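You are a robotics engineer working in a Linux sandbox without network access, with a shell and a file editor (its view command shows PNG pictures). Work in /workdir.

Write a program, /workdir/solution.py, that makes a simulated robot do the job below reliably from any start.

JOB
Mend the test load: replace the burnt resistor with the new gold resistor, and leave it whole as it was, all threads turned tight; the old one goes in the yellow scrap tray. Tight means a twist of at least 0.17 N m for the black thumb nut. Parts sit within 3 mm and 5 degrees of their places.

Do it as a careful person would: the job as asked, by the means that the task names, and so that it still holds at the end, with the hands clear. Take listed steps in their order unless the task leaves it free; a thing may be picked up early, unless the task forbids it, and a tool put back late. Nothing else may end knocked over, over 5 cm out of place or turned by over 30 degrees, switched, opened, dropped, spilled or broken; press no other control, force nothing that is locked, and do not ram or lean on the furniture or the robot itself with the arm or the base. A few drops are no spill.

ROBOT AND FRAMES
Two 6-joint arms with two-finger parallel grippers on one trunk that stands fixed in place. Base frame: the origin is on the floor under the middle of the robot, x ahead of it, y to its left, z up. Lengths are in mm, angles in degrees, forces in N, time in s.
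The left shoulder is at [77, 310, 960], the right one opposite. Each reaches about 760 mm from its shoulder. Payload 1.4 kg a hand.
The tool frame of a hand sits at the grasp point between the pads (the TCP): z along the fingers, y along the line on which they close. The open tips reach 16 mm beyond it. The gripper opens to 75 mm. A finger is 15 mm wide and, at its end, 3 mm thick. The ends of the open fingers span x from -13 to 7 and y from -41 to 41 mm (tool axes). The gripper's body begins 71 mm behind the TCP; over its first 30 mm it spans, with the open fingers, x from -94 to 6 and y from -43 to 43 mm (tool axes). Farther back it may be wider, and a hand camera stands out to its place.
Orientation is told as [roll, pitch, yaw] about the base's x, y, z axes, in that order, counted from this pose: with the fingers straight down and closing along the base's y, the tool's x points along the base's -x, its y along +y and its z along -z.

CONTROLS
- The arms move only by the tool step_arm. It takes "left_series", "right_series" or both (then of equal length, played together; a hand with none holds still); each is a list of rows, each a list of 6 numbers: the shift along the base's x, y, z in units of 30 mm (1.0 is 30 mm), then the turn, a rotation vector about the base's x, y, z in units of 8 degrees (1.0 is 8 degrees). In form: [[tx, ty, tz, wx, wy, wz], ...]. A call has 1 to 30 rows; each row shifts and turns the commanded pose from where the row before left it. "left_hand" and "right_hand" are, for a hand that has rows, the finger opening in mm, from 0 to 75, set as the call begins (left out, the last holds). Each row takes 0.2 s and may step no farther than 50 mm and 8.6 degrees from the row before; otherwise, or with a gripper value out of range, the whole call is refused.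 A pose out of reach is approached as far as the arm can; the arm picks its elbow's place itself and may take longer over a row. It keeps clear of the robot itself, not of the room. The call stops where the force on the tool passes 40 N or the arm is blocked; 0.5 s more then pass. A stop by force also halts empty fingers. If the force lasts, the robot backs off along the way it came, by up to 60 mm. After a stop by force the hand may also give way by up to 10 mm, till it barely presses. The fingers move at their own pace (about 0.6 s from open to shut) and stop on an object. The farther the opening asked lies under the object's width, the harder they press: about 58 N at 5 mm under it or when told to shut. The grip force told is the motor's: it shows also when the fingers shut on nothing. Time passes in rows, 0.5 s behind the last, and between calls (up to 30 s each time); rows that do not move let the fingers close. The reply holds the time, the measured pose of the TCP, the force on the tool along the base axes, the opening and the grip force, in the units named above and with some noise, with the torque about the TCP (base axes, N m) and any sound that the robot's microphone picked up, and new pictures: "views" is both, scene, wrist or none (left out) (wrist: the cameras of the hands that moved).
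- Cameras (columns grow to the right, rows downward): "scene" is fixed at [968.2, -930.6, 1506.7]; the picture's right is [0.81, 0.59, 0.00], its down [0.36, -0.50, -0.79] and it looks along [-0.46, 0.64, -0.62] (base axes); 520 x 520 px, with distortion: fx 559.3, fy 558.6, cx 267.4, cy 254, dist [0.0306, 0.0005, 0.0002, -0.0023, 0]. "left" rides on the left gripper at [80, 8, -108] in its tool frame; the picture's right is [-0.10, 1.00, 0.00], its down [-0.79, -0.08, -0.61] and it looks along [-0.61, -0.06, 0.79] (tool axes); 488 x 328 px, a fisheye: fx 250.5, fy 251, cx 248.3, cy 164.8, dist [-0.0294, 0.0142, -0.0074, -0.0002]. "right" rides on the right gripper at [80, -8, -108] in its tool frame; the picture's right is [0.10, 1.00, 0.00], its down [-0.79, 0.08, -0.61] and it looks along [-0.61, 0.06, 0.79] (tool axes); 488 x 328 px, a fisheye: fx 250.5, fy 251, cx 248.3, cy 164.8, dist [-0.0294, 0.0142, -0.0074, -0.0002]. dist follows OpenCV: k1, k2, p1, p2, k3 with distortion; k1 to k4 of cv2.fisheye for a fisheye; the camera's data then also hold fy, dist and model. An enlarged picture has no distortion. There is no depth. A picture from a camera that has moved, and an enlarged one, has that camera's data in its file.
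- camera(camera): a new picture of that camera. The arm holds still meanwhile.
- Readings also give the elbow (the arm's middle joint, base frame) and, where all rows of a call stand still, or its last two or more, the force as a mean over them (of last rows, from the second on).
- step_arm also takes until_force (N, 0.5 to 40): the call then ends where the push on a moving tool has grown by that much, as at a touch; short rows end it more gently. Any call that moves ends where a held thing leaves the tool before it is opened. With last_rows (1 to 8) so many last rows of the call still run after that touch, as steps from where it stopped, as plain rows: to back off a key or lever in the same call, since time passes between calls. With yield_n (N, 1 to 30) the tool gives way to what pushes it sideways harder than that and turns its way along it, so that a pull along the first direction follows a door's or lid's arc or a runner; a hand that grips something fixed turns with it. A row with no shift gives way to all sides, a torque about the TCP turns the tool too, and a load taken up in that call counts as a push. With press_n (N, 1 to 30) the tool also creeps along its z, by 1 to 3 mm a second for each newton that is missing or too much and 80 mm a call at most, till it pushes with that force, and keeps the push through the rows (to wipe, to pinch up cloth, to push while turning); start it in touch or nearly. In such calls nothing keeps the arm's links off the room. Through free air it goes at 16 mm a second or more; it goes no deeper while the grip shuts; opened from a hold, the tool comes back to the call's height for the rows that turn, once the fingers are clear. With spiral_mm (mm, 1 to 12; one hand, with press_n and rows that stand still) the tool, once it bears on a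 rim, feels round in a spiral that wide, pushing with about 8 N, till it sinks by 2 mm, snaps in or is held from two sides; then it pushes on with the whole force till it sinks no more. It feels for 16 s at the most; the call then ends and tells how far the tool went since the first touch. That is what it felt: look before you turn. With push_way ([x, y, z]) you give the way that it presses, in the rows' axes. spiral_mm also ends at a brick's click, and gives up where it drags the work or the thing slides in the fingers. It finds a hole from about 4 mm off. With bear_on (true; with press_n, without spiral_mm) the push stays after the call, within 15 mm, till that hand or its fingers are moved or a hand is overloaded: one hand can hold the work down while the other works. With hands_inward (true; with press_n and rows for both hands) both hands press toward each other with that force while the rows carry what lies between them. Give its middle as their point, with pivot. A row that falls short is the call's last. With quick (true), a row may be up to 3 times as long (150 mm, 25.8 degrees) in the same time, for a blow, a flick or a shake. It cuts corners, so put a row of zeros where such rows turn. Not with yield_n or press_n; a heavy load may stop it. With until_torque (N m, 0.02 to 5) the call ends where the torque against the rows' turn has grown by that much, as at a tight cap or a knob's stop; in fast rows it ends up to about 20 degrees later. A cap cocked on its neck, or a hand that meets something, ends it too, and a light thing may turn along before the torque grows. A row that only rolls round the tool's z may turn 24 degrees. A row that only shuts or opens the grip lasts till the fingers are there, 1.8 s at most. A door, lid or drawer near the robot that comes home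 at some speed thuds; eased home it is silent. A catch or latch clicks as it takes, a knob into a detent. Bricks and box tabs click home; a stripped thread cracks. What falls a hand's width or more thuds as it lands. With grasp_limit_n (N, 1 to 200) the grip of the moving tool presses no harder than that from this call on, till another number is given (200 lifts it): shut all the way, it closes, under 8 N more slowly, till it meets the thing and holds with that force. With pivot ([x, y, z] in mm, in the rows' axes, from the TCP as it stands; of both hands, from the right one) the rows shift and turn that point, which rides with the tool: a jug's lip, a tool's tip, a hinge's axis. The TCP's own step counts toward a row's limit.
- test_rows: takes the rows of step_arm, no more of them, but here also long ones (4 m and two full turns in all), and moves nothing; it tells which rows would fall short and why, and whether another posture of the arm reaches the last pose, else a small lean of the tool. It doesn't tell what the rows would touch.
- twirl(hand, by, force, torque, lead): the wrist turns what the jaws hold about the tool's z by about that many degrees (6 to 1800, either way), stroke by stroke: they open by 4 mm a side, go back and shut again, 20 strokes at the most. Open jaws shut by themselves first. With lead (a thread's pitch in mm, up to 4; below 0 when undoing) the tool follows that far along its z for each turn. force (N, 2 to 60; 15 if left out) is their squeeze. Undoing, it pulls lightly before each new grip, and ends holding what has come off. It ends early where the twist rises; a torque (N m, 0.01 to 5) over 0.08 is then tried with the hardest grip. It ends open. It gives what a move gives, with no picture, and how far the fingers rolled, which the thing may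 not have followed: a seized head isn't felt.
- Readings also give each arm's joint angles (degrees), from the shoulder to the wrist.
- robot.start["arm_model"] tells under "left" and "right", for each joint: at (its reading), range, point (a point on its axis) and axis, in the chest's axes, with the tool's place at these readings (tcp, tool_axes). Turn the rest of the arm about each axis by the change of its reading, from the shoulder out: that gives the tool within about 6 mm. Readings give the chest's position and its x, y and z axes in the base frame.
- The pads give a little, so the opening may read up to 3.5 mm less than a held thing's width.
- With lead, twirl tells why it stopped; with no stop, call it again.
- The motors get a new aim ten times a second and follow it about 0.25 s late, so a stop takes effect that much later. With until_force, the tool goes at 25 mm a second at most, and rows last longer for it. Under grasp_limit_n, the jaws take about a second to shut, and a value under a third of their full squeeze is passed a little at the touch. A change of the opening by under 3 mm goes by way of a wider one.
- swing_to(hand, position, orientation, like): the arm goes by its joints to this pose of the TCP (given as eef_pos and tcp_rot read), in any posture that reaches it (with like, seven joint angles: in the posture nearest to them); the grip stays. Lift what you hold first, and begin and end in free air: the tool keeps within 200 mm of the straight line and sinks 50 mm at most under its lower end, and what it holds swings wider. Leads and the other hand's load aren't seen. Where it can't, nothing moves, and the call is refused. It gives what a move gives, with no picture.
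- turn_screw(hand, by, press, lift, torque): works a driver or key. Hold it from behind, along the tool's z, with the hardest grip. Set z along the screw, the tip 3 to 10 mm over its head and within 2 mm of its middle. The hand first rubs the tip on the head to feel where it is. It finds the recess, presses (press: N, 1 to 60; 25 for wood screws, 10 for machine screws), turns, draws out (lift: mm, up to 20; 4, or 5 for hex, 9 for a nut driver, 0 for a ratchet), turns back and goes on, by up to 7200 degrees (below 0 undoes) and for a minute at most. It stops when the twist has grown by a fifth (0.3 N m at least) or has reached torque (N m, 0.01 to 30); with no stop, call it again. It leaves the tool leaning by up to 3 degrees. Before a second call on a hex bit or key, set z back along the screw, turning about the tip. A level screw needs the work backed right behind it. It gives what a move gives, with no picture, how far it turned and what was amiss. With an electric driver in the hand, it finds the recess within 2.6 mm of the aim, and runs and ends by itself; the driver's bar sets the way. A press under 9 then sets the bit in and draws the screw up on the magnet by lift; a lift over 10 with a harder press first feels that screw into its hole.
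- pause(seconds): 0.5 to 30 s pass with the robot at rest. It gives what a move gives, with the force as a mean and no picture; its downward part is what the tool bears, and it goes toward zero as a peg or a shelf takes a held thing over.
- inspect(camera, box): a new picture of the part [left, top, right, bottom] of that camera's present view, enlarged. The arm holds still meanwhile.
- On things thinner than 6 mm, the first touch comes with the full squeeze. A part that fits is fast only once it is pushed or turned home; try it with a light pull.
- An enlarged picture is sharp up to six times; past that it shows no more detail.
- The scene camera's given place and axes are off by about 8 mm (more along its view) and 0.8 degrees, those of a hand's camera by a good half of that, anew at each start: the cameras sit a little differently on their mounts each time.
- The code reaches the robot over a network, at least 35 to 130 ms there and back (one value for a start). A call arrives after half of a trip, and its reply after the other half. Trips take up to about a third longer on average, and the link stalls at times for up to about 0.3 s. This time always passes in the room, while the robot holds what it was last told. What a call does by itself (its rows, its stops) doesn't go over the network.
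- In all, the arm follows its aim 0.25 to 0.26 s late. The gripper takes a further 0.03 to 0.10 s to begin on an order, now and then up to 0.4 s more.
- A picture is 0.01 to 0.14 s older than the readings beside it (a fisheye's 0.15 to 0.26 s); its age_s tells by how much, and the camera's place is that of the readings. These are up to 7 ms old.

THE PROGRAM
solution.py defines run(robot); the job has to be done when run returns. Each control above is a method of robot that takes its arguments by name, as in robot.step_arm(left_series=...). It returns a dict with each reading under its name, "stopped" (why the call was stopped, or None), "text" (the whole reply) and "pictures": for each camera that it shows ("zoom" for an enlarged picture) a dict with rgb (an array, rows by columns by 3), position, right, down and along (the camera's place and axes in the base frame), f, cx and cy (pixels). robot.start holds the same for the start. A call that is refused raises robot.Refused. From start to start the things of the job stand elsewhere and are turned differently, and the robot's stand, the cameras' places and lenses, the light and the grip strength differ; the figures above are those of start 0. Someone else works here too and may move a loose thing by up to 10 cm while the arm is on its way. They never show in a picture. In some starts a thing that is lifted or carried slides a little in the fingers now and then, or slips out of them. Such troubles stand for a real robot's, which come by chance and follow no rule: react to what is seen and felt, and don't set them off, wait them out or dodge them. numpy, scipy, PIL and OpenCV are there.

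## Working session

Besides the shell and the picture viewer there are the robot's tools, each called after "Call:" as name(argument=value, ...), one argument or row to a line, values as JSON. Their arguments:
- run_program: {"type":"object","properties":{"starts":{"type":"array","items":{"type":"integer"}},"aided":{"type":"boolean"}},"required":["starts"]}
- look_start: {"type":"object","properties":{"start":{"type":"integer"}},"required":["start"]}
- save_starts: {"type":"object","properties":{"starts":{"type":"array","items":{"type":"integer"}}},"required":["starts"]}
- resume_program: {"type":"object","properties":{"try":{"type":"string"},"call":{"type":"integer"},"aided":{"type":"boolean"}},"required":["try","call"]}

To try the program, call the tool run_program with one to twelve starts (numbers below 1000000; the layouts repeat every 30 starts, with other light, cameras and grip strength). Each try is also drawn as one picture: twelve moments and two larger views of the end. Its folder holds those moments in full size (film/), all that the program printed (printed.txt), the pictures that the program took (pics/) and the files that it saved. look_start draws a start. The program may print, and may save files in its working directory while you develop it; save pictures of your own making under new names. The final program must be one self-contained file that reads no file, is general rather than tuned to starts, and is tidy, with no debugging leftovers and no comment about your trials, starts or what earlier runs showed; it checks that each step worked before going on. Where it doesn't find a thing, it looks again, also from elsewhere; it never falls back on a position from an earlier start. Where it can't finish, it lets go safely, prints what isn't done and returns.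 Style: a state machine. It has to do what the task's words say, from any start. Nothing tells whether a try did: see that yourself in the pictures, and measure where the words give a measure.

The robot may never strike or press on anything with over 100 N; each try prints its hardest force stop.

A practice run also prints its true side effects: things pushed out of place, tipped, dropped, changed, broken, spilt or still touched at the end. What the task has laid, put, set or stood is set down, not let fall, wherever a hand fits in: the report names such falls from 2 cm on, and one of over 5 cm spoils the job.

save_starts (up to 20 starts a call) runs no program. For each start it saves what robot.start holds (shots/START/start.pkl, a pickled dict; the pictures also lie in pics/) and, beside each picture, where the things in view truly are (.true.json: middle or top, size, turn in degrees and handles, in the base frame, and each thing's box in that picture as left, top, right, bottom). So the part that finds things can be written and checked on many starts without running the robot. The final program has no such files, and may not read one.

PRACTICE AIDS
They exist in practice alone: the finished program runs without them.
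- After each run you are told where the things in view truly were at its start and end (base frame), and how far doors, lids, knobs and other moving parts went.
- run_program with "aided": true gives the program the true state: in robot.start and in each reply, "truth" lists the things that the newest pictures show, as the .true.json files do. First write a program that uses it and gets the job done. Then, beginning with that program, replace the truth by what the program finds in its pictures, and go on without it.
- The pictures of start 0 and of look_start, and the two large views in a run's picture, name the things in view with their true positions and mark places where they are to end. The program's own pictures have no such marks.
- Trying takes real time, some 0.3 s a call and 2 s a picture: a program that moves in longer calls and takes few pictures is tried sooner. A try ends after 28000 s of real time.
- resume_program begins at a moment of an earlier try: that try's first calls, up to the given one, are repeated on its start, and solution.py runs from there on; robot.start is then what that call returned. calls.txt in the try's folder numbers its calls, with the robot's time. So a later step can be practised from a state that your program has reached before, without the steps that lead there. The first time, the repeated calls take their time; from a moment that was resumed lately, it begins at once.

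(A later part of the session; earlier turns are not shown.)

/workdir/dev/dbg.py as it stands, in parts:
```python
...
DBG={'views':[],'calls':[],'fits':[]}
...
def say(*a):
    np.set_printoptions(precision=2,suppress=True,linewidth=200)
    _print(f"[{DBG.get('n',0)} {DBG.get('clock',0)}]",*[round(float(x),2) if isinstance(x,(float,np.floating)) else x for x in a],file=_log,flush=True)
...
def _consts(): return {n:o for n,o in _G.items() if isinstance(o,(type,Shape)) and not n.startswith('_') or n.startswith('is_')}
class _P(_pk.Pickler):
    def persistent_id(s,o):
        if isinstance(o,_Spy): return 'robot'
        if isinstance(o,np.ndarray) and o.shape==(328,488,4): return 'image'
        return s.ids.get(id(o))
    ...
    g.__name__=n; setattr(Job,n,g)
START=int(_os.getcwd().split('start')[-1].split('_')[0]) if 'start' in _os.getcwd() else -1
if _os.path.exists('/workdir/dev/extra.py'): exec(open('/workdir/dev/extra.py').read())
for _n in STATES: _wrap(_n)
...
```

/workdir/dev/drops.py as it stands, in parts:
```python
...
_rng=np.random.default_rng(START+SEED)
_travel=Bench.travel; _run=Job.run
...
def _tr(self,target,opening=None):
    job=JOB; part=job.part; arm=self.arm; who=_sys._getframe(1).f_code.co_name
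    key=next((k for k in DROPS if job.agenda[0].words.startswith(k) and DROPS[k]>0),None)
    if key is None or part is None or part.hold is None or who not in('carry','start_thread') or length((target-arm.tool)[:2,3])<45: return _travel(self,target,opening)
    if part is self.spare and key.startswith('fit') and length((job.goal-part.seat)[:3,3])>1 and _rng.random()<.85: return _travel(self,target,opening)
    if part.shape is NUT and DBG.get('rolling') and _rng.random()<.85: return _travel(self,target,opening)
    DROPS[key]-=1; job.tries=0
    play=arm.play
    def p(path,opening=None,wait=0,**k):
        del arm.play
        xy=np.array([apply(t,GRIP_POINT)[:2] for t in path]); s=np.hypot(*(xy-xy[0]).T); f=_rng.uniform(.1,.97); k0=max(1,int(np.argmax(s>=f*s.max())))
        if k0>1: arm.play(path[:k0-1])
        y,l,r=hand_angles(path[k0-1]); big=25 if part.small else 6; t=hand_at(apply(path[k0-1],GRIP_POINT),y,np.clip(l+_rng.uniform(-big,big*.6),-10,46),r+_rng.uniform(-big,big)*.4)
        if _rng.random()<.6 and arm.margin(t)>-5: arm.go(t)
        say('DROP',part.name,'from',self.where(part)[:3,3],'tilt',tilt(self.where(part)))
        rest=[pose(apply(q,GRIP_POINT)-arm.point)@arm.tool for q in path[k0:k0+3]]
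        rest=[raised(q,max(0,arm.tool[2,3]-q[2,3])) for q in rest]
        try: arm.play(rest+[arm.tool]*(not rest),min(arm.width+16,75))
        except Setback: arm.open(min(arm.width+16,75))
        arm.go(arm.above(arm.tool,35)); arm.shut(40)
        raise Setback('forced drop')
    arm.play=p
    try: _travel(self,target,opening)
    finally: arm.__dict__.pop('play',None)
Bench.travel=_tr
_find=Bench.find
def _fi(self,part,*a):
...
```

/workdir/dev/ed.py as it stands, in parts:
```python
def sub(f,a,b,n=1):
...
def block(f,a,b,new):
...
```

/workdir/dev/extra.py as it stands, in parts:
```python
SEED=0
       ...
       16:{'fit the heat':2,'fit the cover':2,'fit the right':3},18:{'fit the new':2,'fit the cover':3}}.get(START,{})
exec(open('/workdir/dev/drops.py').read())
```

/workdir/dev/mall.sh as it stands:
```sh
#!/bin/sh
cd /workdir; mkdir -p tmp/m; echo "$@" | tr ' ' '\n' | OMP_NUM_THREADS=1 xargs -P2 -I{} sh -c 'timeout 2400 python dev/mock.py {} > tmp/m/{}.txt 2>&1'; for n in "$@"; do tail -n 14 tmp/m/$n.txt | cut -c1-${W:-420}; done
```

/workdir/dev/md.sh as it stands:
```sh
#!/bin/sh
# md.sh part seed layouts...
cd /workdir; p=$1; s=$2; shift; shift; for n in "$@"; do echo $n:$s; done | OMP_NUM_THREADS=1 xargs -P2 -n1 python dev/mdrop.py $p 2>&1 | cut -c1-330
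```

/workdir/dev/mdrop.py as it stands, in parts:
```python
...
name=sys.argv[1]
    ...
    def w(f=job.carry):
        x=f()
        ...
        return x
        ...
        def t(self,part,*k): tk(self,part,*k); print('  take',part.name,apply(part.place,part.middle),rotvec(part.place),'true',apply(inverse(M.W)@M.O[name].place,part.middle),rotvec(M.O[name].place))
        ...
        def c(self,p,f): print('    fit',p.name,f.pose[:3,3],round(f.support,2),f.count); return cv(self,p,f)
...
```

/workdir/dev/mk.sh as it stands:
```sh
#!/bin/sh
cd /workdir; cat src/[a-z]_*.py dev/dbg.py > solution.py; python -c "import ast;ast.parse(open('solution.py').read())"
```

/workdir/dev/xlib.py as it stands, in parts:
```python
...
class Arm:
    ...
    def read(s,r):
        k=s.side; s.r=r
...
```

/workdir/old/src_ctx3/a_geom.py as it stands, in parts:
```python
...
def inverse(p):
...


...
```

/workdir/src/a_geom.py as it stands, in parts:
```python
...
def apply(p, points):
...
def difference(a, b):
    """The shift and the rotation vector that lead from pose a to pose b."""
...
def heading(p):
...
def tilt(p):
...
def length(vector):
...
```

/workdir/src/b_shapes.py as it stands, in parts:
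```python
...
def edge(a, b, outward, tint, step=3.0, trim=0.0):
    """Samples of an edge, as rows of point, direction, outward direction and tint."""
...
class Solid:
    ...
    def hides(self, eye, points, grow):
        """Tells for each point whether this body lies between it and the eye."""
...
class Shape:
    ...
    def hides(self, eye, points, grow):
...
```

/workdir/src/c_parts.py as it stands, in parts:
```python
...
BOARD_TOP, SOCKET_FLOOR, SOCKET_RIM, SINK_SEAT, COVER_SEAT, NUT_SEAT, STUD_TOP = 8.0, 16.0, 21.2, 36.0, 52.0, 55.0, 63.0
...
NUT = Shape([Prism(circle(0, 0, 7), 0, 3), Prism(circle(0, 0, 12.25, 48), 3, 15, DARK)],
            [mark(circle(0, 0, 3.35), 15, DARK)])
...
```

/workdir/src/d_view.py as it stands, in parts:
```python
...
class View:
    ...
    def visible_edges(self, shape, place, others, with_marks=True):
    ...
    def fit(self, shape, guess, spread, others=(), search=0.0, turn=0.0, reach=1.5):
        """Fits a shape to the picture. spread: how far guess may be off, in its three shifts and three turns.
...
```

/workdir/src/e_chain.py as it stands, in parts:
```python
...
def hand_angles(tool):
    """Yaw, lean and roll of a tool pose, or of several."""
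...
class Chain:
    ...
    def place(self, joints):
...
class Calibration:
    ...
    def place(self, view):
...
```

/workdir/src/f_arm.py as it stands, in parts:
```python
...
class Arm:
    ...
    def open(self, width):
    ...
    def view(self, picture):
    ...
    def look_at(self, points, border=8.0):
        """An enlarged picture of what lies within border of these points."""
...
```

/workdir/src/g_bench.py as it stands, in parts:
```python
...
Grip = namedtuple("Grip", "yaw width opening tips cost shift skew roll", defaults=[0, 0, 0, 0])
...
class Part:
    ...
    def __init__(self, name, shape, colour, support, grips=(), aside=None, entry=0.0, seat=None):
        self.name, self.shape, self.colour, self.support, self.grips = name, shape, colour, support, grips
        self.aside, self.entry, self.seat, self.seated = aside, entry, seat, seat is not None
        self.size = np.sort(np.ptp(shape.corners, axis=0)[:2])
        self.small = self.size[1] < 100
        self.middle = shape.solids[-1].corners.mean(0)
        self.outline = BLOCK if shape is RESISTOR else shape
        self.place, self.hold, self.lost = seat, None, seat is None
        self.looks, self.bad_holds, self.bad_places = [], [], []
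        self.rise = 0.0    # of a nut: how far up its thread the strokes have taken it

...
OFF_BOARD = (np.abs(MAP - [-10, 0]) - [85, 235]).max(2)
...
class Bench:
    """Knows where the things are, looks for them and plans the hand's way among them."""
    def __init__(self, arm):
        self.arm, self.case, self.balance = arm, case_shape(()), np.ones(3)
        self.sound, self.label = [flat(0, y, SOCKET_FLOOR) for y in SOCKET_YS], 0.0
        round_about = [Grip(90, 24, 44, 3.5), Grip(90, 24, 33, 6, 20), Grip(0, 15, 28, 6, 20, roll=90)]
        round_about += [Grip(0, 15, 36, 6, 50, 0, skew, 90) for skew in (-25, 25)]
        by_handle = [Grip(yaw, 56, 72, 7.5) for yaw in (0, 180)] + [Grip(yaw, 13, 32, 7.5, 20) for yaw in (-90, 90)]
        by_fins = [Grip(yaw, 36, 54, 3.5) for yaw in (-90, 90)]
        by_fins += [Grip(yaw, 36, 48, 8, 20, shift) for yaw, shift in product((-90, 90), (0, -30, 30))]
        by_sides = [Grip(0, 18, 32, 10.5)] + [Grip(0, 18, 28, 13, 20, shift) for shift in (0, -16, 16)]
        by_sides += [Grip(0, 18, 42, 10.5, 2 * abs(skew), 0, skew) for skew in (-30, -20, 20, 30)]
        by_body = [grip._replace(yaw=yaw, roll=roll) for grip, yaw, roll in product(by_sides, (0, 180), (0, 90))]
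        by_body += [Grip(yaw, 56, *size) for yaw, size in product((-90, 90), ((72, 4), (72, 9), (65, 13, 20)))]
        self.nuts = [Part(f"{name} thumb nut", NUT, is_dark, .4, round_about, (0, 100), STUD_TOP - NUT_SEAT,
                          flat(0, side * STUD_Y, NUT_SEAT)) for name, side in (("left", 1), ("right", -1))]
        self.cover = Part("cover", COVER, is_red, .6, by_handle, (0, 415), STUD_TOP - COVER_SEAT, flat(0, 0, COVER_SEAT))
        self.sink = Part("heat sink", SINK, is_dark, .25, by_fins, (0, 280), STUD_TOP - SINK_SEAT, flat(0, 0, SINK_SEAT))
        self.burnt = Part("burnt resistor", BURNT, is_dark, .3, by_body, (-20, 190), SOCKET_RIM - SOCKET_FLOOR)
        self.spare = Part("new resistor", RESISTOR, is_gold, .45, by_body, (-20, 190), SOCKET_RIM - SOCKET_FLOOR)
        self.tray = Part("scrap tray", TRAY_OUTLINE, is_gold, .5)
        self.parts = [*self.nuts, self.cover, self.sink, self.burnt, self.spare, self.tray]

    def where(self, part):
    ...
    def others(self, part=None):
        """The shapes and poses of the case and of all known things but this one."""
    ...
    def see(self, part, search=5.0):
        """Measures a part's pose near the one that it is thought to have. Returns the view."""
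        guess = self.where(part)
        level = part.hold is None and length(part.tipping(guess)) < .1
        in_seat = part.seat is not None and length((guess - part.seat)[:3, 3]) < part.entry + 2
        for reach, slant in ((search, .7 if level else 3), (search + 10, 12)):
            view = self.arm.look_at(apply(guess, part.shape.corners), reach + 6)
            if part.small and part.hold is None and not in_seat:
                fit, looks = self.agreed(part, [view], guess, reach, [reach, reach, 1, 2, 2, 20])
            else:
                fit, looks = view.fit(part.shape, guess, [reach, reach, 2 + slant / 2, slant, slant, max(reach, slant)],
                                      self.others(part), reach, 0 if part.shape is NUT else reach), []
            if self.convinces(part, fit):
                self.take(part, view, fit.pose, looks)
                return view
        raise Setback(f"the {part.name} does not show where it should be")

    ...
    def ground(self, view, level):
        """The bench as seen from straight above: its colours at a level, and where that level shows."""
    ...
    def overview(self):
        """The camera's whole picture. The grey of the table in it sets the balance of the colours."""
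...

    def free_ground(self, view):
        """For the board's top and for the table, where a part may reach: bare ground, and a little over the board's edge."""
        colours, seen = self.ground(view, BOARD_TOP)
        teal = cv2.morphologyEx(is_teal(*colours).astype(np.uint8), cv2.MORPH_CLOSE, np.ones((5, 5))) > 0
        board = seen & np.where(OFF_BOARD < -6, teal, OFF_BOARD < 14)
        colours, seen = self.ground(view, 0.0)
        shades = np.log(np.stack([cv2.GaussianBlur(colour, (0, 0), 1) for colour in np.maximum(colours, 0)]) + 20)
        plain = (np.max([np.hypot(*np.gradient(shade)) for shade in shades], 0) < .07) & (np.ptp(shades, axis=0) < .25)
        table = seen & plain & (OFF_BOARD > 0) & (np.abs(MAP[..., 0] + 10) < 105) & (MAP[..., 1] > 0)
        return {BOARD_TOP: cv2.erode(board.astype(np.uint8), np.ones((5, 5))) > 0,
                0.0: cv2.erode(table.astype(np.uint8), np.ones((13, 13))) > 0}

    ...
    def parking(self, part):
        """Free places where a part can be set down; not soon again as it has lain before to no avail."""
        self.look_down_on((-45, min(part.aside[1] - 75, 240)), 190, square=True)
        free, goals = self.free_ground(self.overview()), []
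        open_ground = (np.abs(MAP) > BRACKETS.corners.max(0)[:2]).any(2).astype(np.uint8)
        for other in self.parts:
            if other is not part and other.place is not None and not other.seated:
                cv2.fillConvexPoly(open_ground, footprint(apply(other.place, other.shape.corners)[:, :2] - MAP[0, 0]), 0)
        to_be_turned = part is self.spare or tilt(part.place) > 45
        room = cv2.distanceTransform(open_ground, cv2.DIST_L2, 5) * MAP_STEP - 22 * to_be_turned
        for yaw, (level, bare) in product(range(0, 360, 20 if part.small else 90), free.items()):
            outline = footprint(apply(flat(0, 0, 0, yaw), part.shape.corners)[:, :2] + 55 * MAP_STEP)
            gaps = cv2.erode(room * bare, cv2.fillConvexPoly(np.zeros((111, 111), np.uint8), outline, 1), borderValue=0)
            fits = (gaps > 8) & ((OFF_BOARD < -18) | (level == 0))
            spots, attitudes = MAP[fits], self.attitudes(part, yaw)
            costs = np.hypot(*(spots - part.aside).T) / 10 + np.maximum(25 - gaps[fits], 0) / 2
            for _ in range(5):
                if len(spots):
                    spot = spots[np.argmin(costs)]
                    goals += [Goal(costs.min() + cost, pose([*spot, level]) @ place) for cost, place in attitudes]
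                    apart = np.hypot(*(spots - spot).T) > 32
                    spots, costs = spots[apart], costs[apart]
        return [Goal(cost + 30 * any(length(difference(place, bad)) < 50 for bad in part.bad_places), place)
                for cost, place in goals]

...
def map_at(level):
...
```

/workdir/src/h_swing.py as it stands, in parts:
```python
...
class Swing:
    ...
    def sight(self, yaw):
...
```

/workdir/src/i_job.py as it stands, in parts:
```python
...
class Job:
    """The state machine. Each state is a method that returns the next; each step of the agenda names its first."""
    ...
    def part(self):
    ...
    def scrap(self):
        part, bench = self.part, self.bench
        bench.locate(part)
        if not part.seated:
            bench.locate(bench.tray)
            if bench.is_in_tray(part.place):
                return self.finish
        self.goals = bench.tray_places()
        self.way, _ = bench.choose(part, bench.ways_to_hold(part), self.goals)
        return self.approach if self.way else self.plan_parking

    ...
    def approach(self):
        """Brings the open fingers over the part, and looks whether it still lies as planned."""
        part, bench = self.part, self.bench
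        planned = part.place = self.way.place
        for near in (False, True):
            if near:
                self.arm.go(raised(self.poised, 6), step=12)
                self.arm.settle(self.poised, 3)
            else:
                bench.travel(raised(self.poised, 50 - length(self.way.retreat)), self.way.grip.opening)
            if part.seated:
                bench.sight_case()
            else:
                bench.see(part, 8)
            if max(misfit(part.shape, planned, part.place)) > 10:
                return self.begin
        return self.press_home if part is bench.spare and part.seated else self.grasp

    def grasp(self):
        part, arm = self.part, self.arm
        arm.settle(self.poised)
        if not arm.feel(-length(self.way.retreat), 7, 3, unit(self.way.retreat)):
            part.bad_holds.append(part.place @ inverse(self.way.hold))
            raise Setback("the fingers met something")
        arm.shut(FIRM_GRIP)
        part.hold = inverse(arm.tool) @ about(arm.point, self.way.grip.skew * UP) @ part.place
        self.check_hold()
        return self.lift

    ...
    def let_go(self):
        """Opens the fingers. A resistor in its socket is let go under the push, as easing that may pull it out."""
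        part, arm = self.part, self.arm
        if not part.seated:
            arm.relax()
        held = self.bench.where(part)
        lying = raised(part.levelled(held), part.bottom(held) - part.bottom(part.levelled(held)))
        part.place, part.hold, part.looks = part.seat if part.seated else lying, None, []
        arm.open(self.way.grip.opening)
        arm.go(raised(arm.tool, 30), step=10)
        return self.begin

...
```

```bash
cd /workdir; cat > tmp/e10.py <<'E'
from ed import *
sub('g','''            view = self.arm.look_at(apply(guess, part.shape.corners), reach + 6)
            if part.small''','''            view = self.arm.look_at(apply(guess, part.shape.corners), reach + 6)
            if len(view.visible_edges(part.outline, guess, self.others(part))) < 25:
                return view
            if part.small''')
sub('g','''thought to have. Returns the view."""''','''thought to have, unless it is out of sight. Returns the view."""''')
sub('g','bad_holds','tried_holds',0); sub('g','bad_places','tried_places',0); sub('i','bad_places','tried_places',0)
sub('g','''failures = sum(length(difference(tool, bad)) < 9 for bad in part.tried_holds)''','''failures = sum(length(difference(tool, tried)) < 9 for tried in part.tried_holds)''')
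sub('g','''any(length(difference(place, bad)) < 50 for bad in part.tried_places)''','''any(length(difference(place, tried)) < 50 for tried in part.tried_places)''')
sub('i','''            part.bad_holds.append(part.place @ inverse(self.way.hold))
''','')
sub('i','''        planned = part.place = self.way.place
''','''        planned = part.place = self.way.place
        part.tried_holds.append(planned @ inverse(self.way.hold))
''')
E
PYTHONPATH=dev python3 tmp/e10.py; time dev/md.sh spare 1 0 1 2 3 4 5 6 7 8 9 10 11 12 13; dev/md.sh cover 1 0 1 2 3; dev/md.sh sink 1 0 1 2 3;
```

```text
0:1 OK   111 11 {'fall spare 12'}  DROP spare [72. 79. 36.] h-13 t90 >[ -9 195]60t90/29>-33 >[-66 203]0t16/46>-28 >[0 0]0t0/22>22 
1:1 OK   180 16   DROP spare [62. 43. 17.] h89 t90 >[ -9 193]160t90/15>15 >[-66 203]0t16/-34>40 >[  8 203]0t16/-24>50 >[-54 203]0t16/-24>50 >[0 0]0t0/22>22 
2:1 OK   75 9   DROP spare [-82.  78.  17.] h52 t90 >[-41 199]-20t16/43>-31 >[0 0]0t0/22>22 
4:1 OK   78 8 {'fall spare 12'}  DROP spare [70. 32. 36.] h17 t90 >[-25 200]0t28/-34>28 >[0 0]0t0/22>22 
3:1 OK   98 12 {'fall spare 3'} (np.float64(-5.9), 'spare') DROP spare [-88. -10.  17.] h-15 t90 >[ -8 198]20t28/29>-33 >[0 0]0t0/22>22 {'the fingers do not hol'}
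5:1 OK   76 7   DROP spare [-22. 105.  17.] h-5 t90 >[-41 199]-20t16/43>-31 >[0 0]0t0/22>22 
6:1 OK   79 8 {'fall spare 12'}  DROP spare [61. 36. 36.] h-18 t90 >[-25 200]0t28/-24>38 >[0 0]0t0/22>22 
8:1 OK   77 8 {'fall spare 12'}  DROP spare [65. 25. 36.] h55 t90 >[-25 200]0t28/-34>28 >[0 0]0t0/22>22 
7:1 OK   112 11 {'fall spare 12'}  DROP spare [67. 14. 36.] h77 t90 >[-52 192]180t90/46>-16 >[ 23 201]-20t16/40>-34 >[0 0]0t0/22>22 
9:1 OK   104 10   DROP spare [  9. 163.  17.] h-56 t90 >[-24 196]0t90/22>22 >[ 48 185]-60t16/-34>40 >[0 0]0t0/22>22 
10:1 OK   110 11 {'fall spare 12'}  DROP spare [57. 37. 36.] h-1 t90 >[-15 200]180t28/43>-19 >[ 56 196]0t0/22>22 >[0 0]0t0/22>22 
11:1 OK   107 10   DROP spare [-75.  -7.  17.] h-33 t90 >[-20 190]0t90/22>22 >[ 48 185]-60t16/-34>40 >[0 0]0t0/22>22 
12:1 OK   72 8   DROP spare [-75. 189.  17.] h18 t90 >[ -3 205]20t16/-24>50 >[0 0]0t0/22>22 
13:1 OK   110 14 {'fall spare 12'}  DROP spare [-64. -22.  36.] h56 t90 >[-20 190]0t90/-24>38 >[ 48 185]-60t16/-34>40 >[0 0]0t0/22>22 
0:1 OK   41 6   DROP cover [-34. 203.  22.] h6 t0 >[  0 414]0t0/22>22 
1:1 OK   41 7   DROP cover [ 26. 341.  14.] h11 t0 >[ -6 502]90t0/22>22 
2:1 OK   41 6   DROP cover [-16. 332.  14.] h13 t0 >[ -6 492]90t0/22>22 
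3:1 OK   41 6   DROP cover [-54. 211.  22.] h-10 t0 >[  0 414]0t0/22>22 
1:1 OK   40 6   DROP sink [-24. 228.  18.] h7 t0 >[-84 334]0t0/22>22 
0:1 OK   43 6   DROP sink [ 73. 135.  18.] h15 t0 >[  0 280]90t0/22>22 
3:1 OK   40 6   DROP sink [-75. 188.  18.] h-20 t0 >[-84 368]0t0/22>22 
2:1 OK   40 7   DROP sink [ 16. 223.  18.] h-13 t0 >[-84 334]0t0/22>22 
real	1m22.619s
user	2m26.926s
sys	0m2.618s
```

```bash
cd /workdir; cat > tmp/e11.py <<'E'
from ed import *
sub('i','''        if not part.seated:
            part.tried_places.append(part.place)
''','')
sub('i','''part.seat if part.seated else lying, None, []
''','''part.seat if part.seated else lying, None, []
        part.tried_places.append(lying)
''')
block('g','    def free_ground(self','        teal =','''    def free_ground(self, view, part):
        """For the board's top and for the table, where a part may reach: bare ground, and a little over the board's edge."""
        back = inverse(part.place)
        own = part.shape.hides(apply(back, view.eye), apply(back, map_at(4.0).reshape(-1, 3)), 10).reshape(OFF_BOARD.shape)
        own &= part.hold is None
        colours, seen = self.ground(view, BOARD_TOP)
''')
sub('g','np.where(OFF_BOARD < -6, teal, OFF_BOARD < 14)','np.where(OFF_BOARD < -6, teal | own, OFF_BOARD < 14)')
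sub('g','table = seen & plain & (OFF_BOARD > 0)','table = seen & (plain | own) & (OFF_BOARD > 0)')
sub('g','self.free_ground(self.overview())','self.free_ground(self.overview(), part)')
E
PYTHONPATH=dev python3 tmp/e11.py; V=1 dev/md.sh spare 1 3 | sed 's/np.float64//g' | grep -v "fit " | head -14;  dev/md.sh cover 1 1 2; dev/md.sh sink 1 1 2;
```

```text
spot [-90.3  -6.4]
  hull [((1.09), [-89.0, -11.0, 17.0], 168, 91), ((1.02), [-89.0, -9.0, 17.0], 166, 68), ((0.99), [-91.0, -8.0, 21.0], -14, 165), ((0.98), [-90.0, -8.0, 20.0], -10, 133)]
  take new resistor [-88.47  -9.89  16.88] [-89.43  11.87 -11.87] true [-88.47  -9.88  16.88] [-89.43  11.9  -11.9 ]
  take new resistor [-88.44  -9.84  16.88] [-89.42  11.93 -11.93] true [-88.47  -9.88  16.88] [-89.43  11.9  -11.9 ]
  take new resistor [-88.51  -9.74  16.88] [-89.43  11.92 -11.92] true [-88.47  -9.88  16.88] [-89.43  11.9  -11.9 ]
  grasp Grip(yaw=-90, width=56, opening=65, tips=13, cost=20, shift=0, skew=0, roll=0) 34.12144901927621 [-105.19   43.     -0.  ] [ 0.    0.   11.88]
spot [-92.97  -6.32]
  hull [((1.08), [-88.0, -10.0, 19.0], 165, 89), ((1.03), [-88.0, -11.0, 16.0], -14, 67), ((1.02), [-89.0, -9.0, 16.0], 165, 72), ((0.97), [-89.0, -9.0, 19.0], 165, 51)]
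  take new resistor [-88.43  -9.77  16.88] [-89.42  11.99 -11.99] true [-88.47  -9.88  16.88] [-89.43  11.9  -11.9 ]
  take new resistor [-88.65 -10.03  16.88] [-89.43  11.89 -11.89] true [-88.47  -9.88  16.88] [-89.43  11.9  -11.9 ]
  take new resistor [-88.67 -10.14  16.88] [-89.43  11.83 -11.83] true [-88.47  -9.88  16.88] [-89.43  11.9  -11.9 ]
  grasp Grip(yaw=-90, width=56, opening=65, tips=13, cost=20, shift=0, skew=0, roll=0) 30.611236201697885 [-105.07   29.     -0.  ] [ 0.   -0.   11.88]
  take new resistor [-88.59 -10.    37.52] [-89.51  11.73 -12.02] true [-88.44  -9.91  37.43] [-89.46  11.74 -11.84]
  take new resistor [ -9.97 201.94  51.3 ] [-27.64  -4.82  19.82] true [-10.22 201.96  51.17] [-27.62  -4.96  19.84]
2:1 OK   41 6   DROP cover [-16. 332.  14.] h13 t0 >[  0 414]0t0/22>22 
1:1 OK   40 6   DROP cover [ 26. 341.  14.] h11 t0 >[  0 414]0t0/22>22 
1:1 OK   40 6   DROP sink [-24. 228.  18.] h7 t0 >[  0 280]90t0/22>22 
2:1 OK   40 7   DROP sink [ 16. 223.  18.] h-13 t0 >[  0 280]-90t0/22>22 
```

```bash
cd /workdir; cat > tmp/e12.py <<'E'
from ed import *
sub('g','''        by_sides = [Grip(0, 18, 32, 10.5)] + [Grip(0, 18, 28, 13, 20, shift) for shift in (0, -16, 16)]
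''','''        by_sides = [Grip(0, 18, 32, 10.5)]
        by_sides += [Grip(0, 18, 28, *cramped, shift) for cramped, shift in product(((9, 15), (13, 30)), (0, -16, 16))]
''')
sub('g','((72, 4), (72, 9), (65, 13, 20))','((72, 4), (72, 9), (65, 8, 15), (65, 12, 35))')
D='dev/dbg.py'
sub(D,"o.shape==(328,488,4)","o.ndim==3 and o.shape[2]==4 and o.dtype==np.float32")
sub(D,"START=int(",'''def true_of(part):
    key={'lef':'nut','rig':'nut','cov':'cover','hea':'sink','bur':'burnt','new':'gold','scr':'yellow'}[part.name[:3]]
    T=DBG.get('truth') or []; c=[t['centre'] for t in T if t['name']=='test load case'] or [DBG.get('case',[0,0,0])]; DBG['case']=c[0]
    return [(np.subtract(t['centre'],[c[0][0],c[0][1],800]).tolist(),t['yaw'],t['tilt']) for t in T if key in t['name'] and 'centre' in t and not(t['centre'][2]==826 and key=='gold' and abs(abs(t['centre'][1]-c[0][1])-42)<3)]
def told(part): return None if part.place is None else (apply(part.place,part.middle).round(1),round(heading(part.place)),round(tilt(part.place)))
_mo=Bench.make_out
def _m(self,part,views,spot,reach):
    _os.makedirs('outs',exist_ok=True); true=true_of(part)
    with open('outs/%04d.pkl'%DBG['n'],'wb') as o:
        p=_P(o); p.ids={id(v):k for k,v in _consts().items()}; p.dump((self,part,views,spot,reach,true))
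    r=_mo(self,part,views,spot,reach); say('OUT',part.name,spot,r and told(part),'TRUE',true); return r
Bench.make_out=_m
_see=Bench.see
def _s(self,part,*a):
    try: r=_see(self,part,*a)
    except Setback: say('SEE fails',part.name,told(part),'held' if part.hold is not None else '','TRUE',true_of(part)); raise
    say('SEE',part.name,told(part),'held' if part.hold is not None else '','TRUE',true_of(part)); return r
Bench.see=_s
_cv=Bench.convinces
def _c(self,part,fit): r=_cv(self,part,fit); say('  convinces',part.name,bool(r),fit.support,fit.count); return r
Bench.convinces=_c
_cl=Bench.clues
def _k(self,part,view): r=_cl(self,part,view); say('CLUES',part.name,np.round(r).tolist(),self.balance); return r
Bench.clues=_k
_ap=Job.approach
def _a(self): w=self.way; say('WAY',w.cost,tuple(w.grip),hand_angles(w.place@inverse(w.hold)).round()); return _ap(self)
Job.approach=_a
START=int(''')
s=open('dev/drops.py').read(); open('dev/drops.py','w').write(s[:s.index('_find=Bench.find')])
open('dev/extra.py','w').write('''SEED=0
L,R,C,H,B,N,FH,FC,FL,FR='take off the left','take off the right','take off the cover','take out the heat','put the burnt','fit the new','fit the heat','fit the cover','fit the left','fit the right'
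DROPS={11:{L:1,R:3,C:2},12:{R:2,H:2,B:2},15:{C:3,H:3,B:3},17:{B:3,N:4},19:{N:6},20:{N:3,FH:3},21:{FH:3,FC:3},23:{FC:2,FL:1,FR:3},26:{B:2,N:2,FH:2,FC:2},27:{C:1,H:1,B:1,N:1},8:{N:3}}.get(START,{})
exec(open('/workdir/dev/drops.py').read())
''')
sub('dev/drops.py','''    if part.shape is NUT and DBG.get('rolling') and _rng.random()<.85: return _travel(self,target,opening)
''','''    if part.small and job.goal is not None and tilt(job.goal)>25 and _rng.random()<.9: return _travel(self,target,opening)
''')
E
PYTHONPATH=dev python3 tmp/e12.py; W=900 dev/mall.sh 8 27; dev/mk.sh; df -h /workdir | tail -1; du -sh runs
```

```text
The test load is mended.
8 calls 754 pics 175 t 1063 cpu 54 set() (np.float64(3.1), 'cover', 613) spare [-0.   0.2 16.1] 0 [0, 0, 0, 0, 0, 0, 0] nuts [np.float64(-0.08), np.float64(-0.08)]
    new r>[-20 180]180t90/[ 0 22] new r>[-22 191]60t16/[-30  40] left >[  0 132]-100t0/[-10  22] right>[ 50 132]-100t0/[-10  22] cover>[  0 414]0t0/[ 0 22] heat >[  0 280]90t0/[ 0 22] burnt>[   0 -175]-45t0/[-45  22] new r>[-20 200]0t0/[90 22] new r>[0 0]0t0/[ 0 22] heat >[0 0]0t0/[-90  22] cover>[0 0]0t0/[ 0 22] left >[ 0 72]-105t0/[-15  22] swing180 right>[  0 -72]-120t0/[-30  22] swing180
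The test load is mended.
27 calls 692 pics 167 t 973 cpu 45 set() (np.float64(3.2), 'cover', 558) spare [ 0.  -0.  16.1] 0 [0, 0, 0, 0, 0, 0, 0] nuts [np.float64(-0.08), np.float64(-0.08)]
    left >[ 34 132]-100t0/[-10  22] right>[  2 172]-100t0/[-10  22] cover>[  0 414]0t0/[ 0 22] heat >[  0 280]90t0/[ 0 22] burnt>[   0 -175]-45t0/[-45  22] new r>[-76 192]40t0/[-50  22] new r>[0 0]0t0/[ 0 22] heat >[0 0]0t0/[-90  22] cover>[0 0]0t0/[ 0 22] left >[ 0 72]-105t0/[-15  22] swing180 right>[  0 -72]-120t0/[-30  22] swing140
/dev/vda        252G  4.9G   77G   6% /
3.4G	runs
```

```bash
cd /workdir; cp dev/extra.py dev/extra_drops.py; cat > dev/extra.py <<'E'
TRIES=2; CAP=260
_init=Job.__init__
def _i(self,robot): _init(self,robot); del self.agenda[5:]
Job.__init__=_i
E
dev/mk.sh
```

```text
(no output)
```

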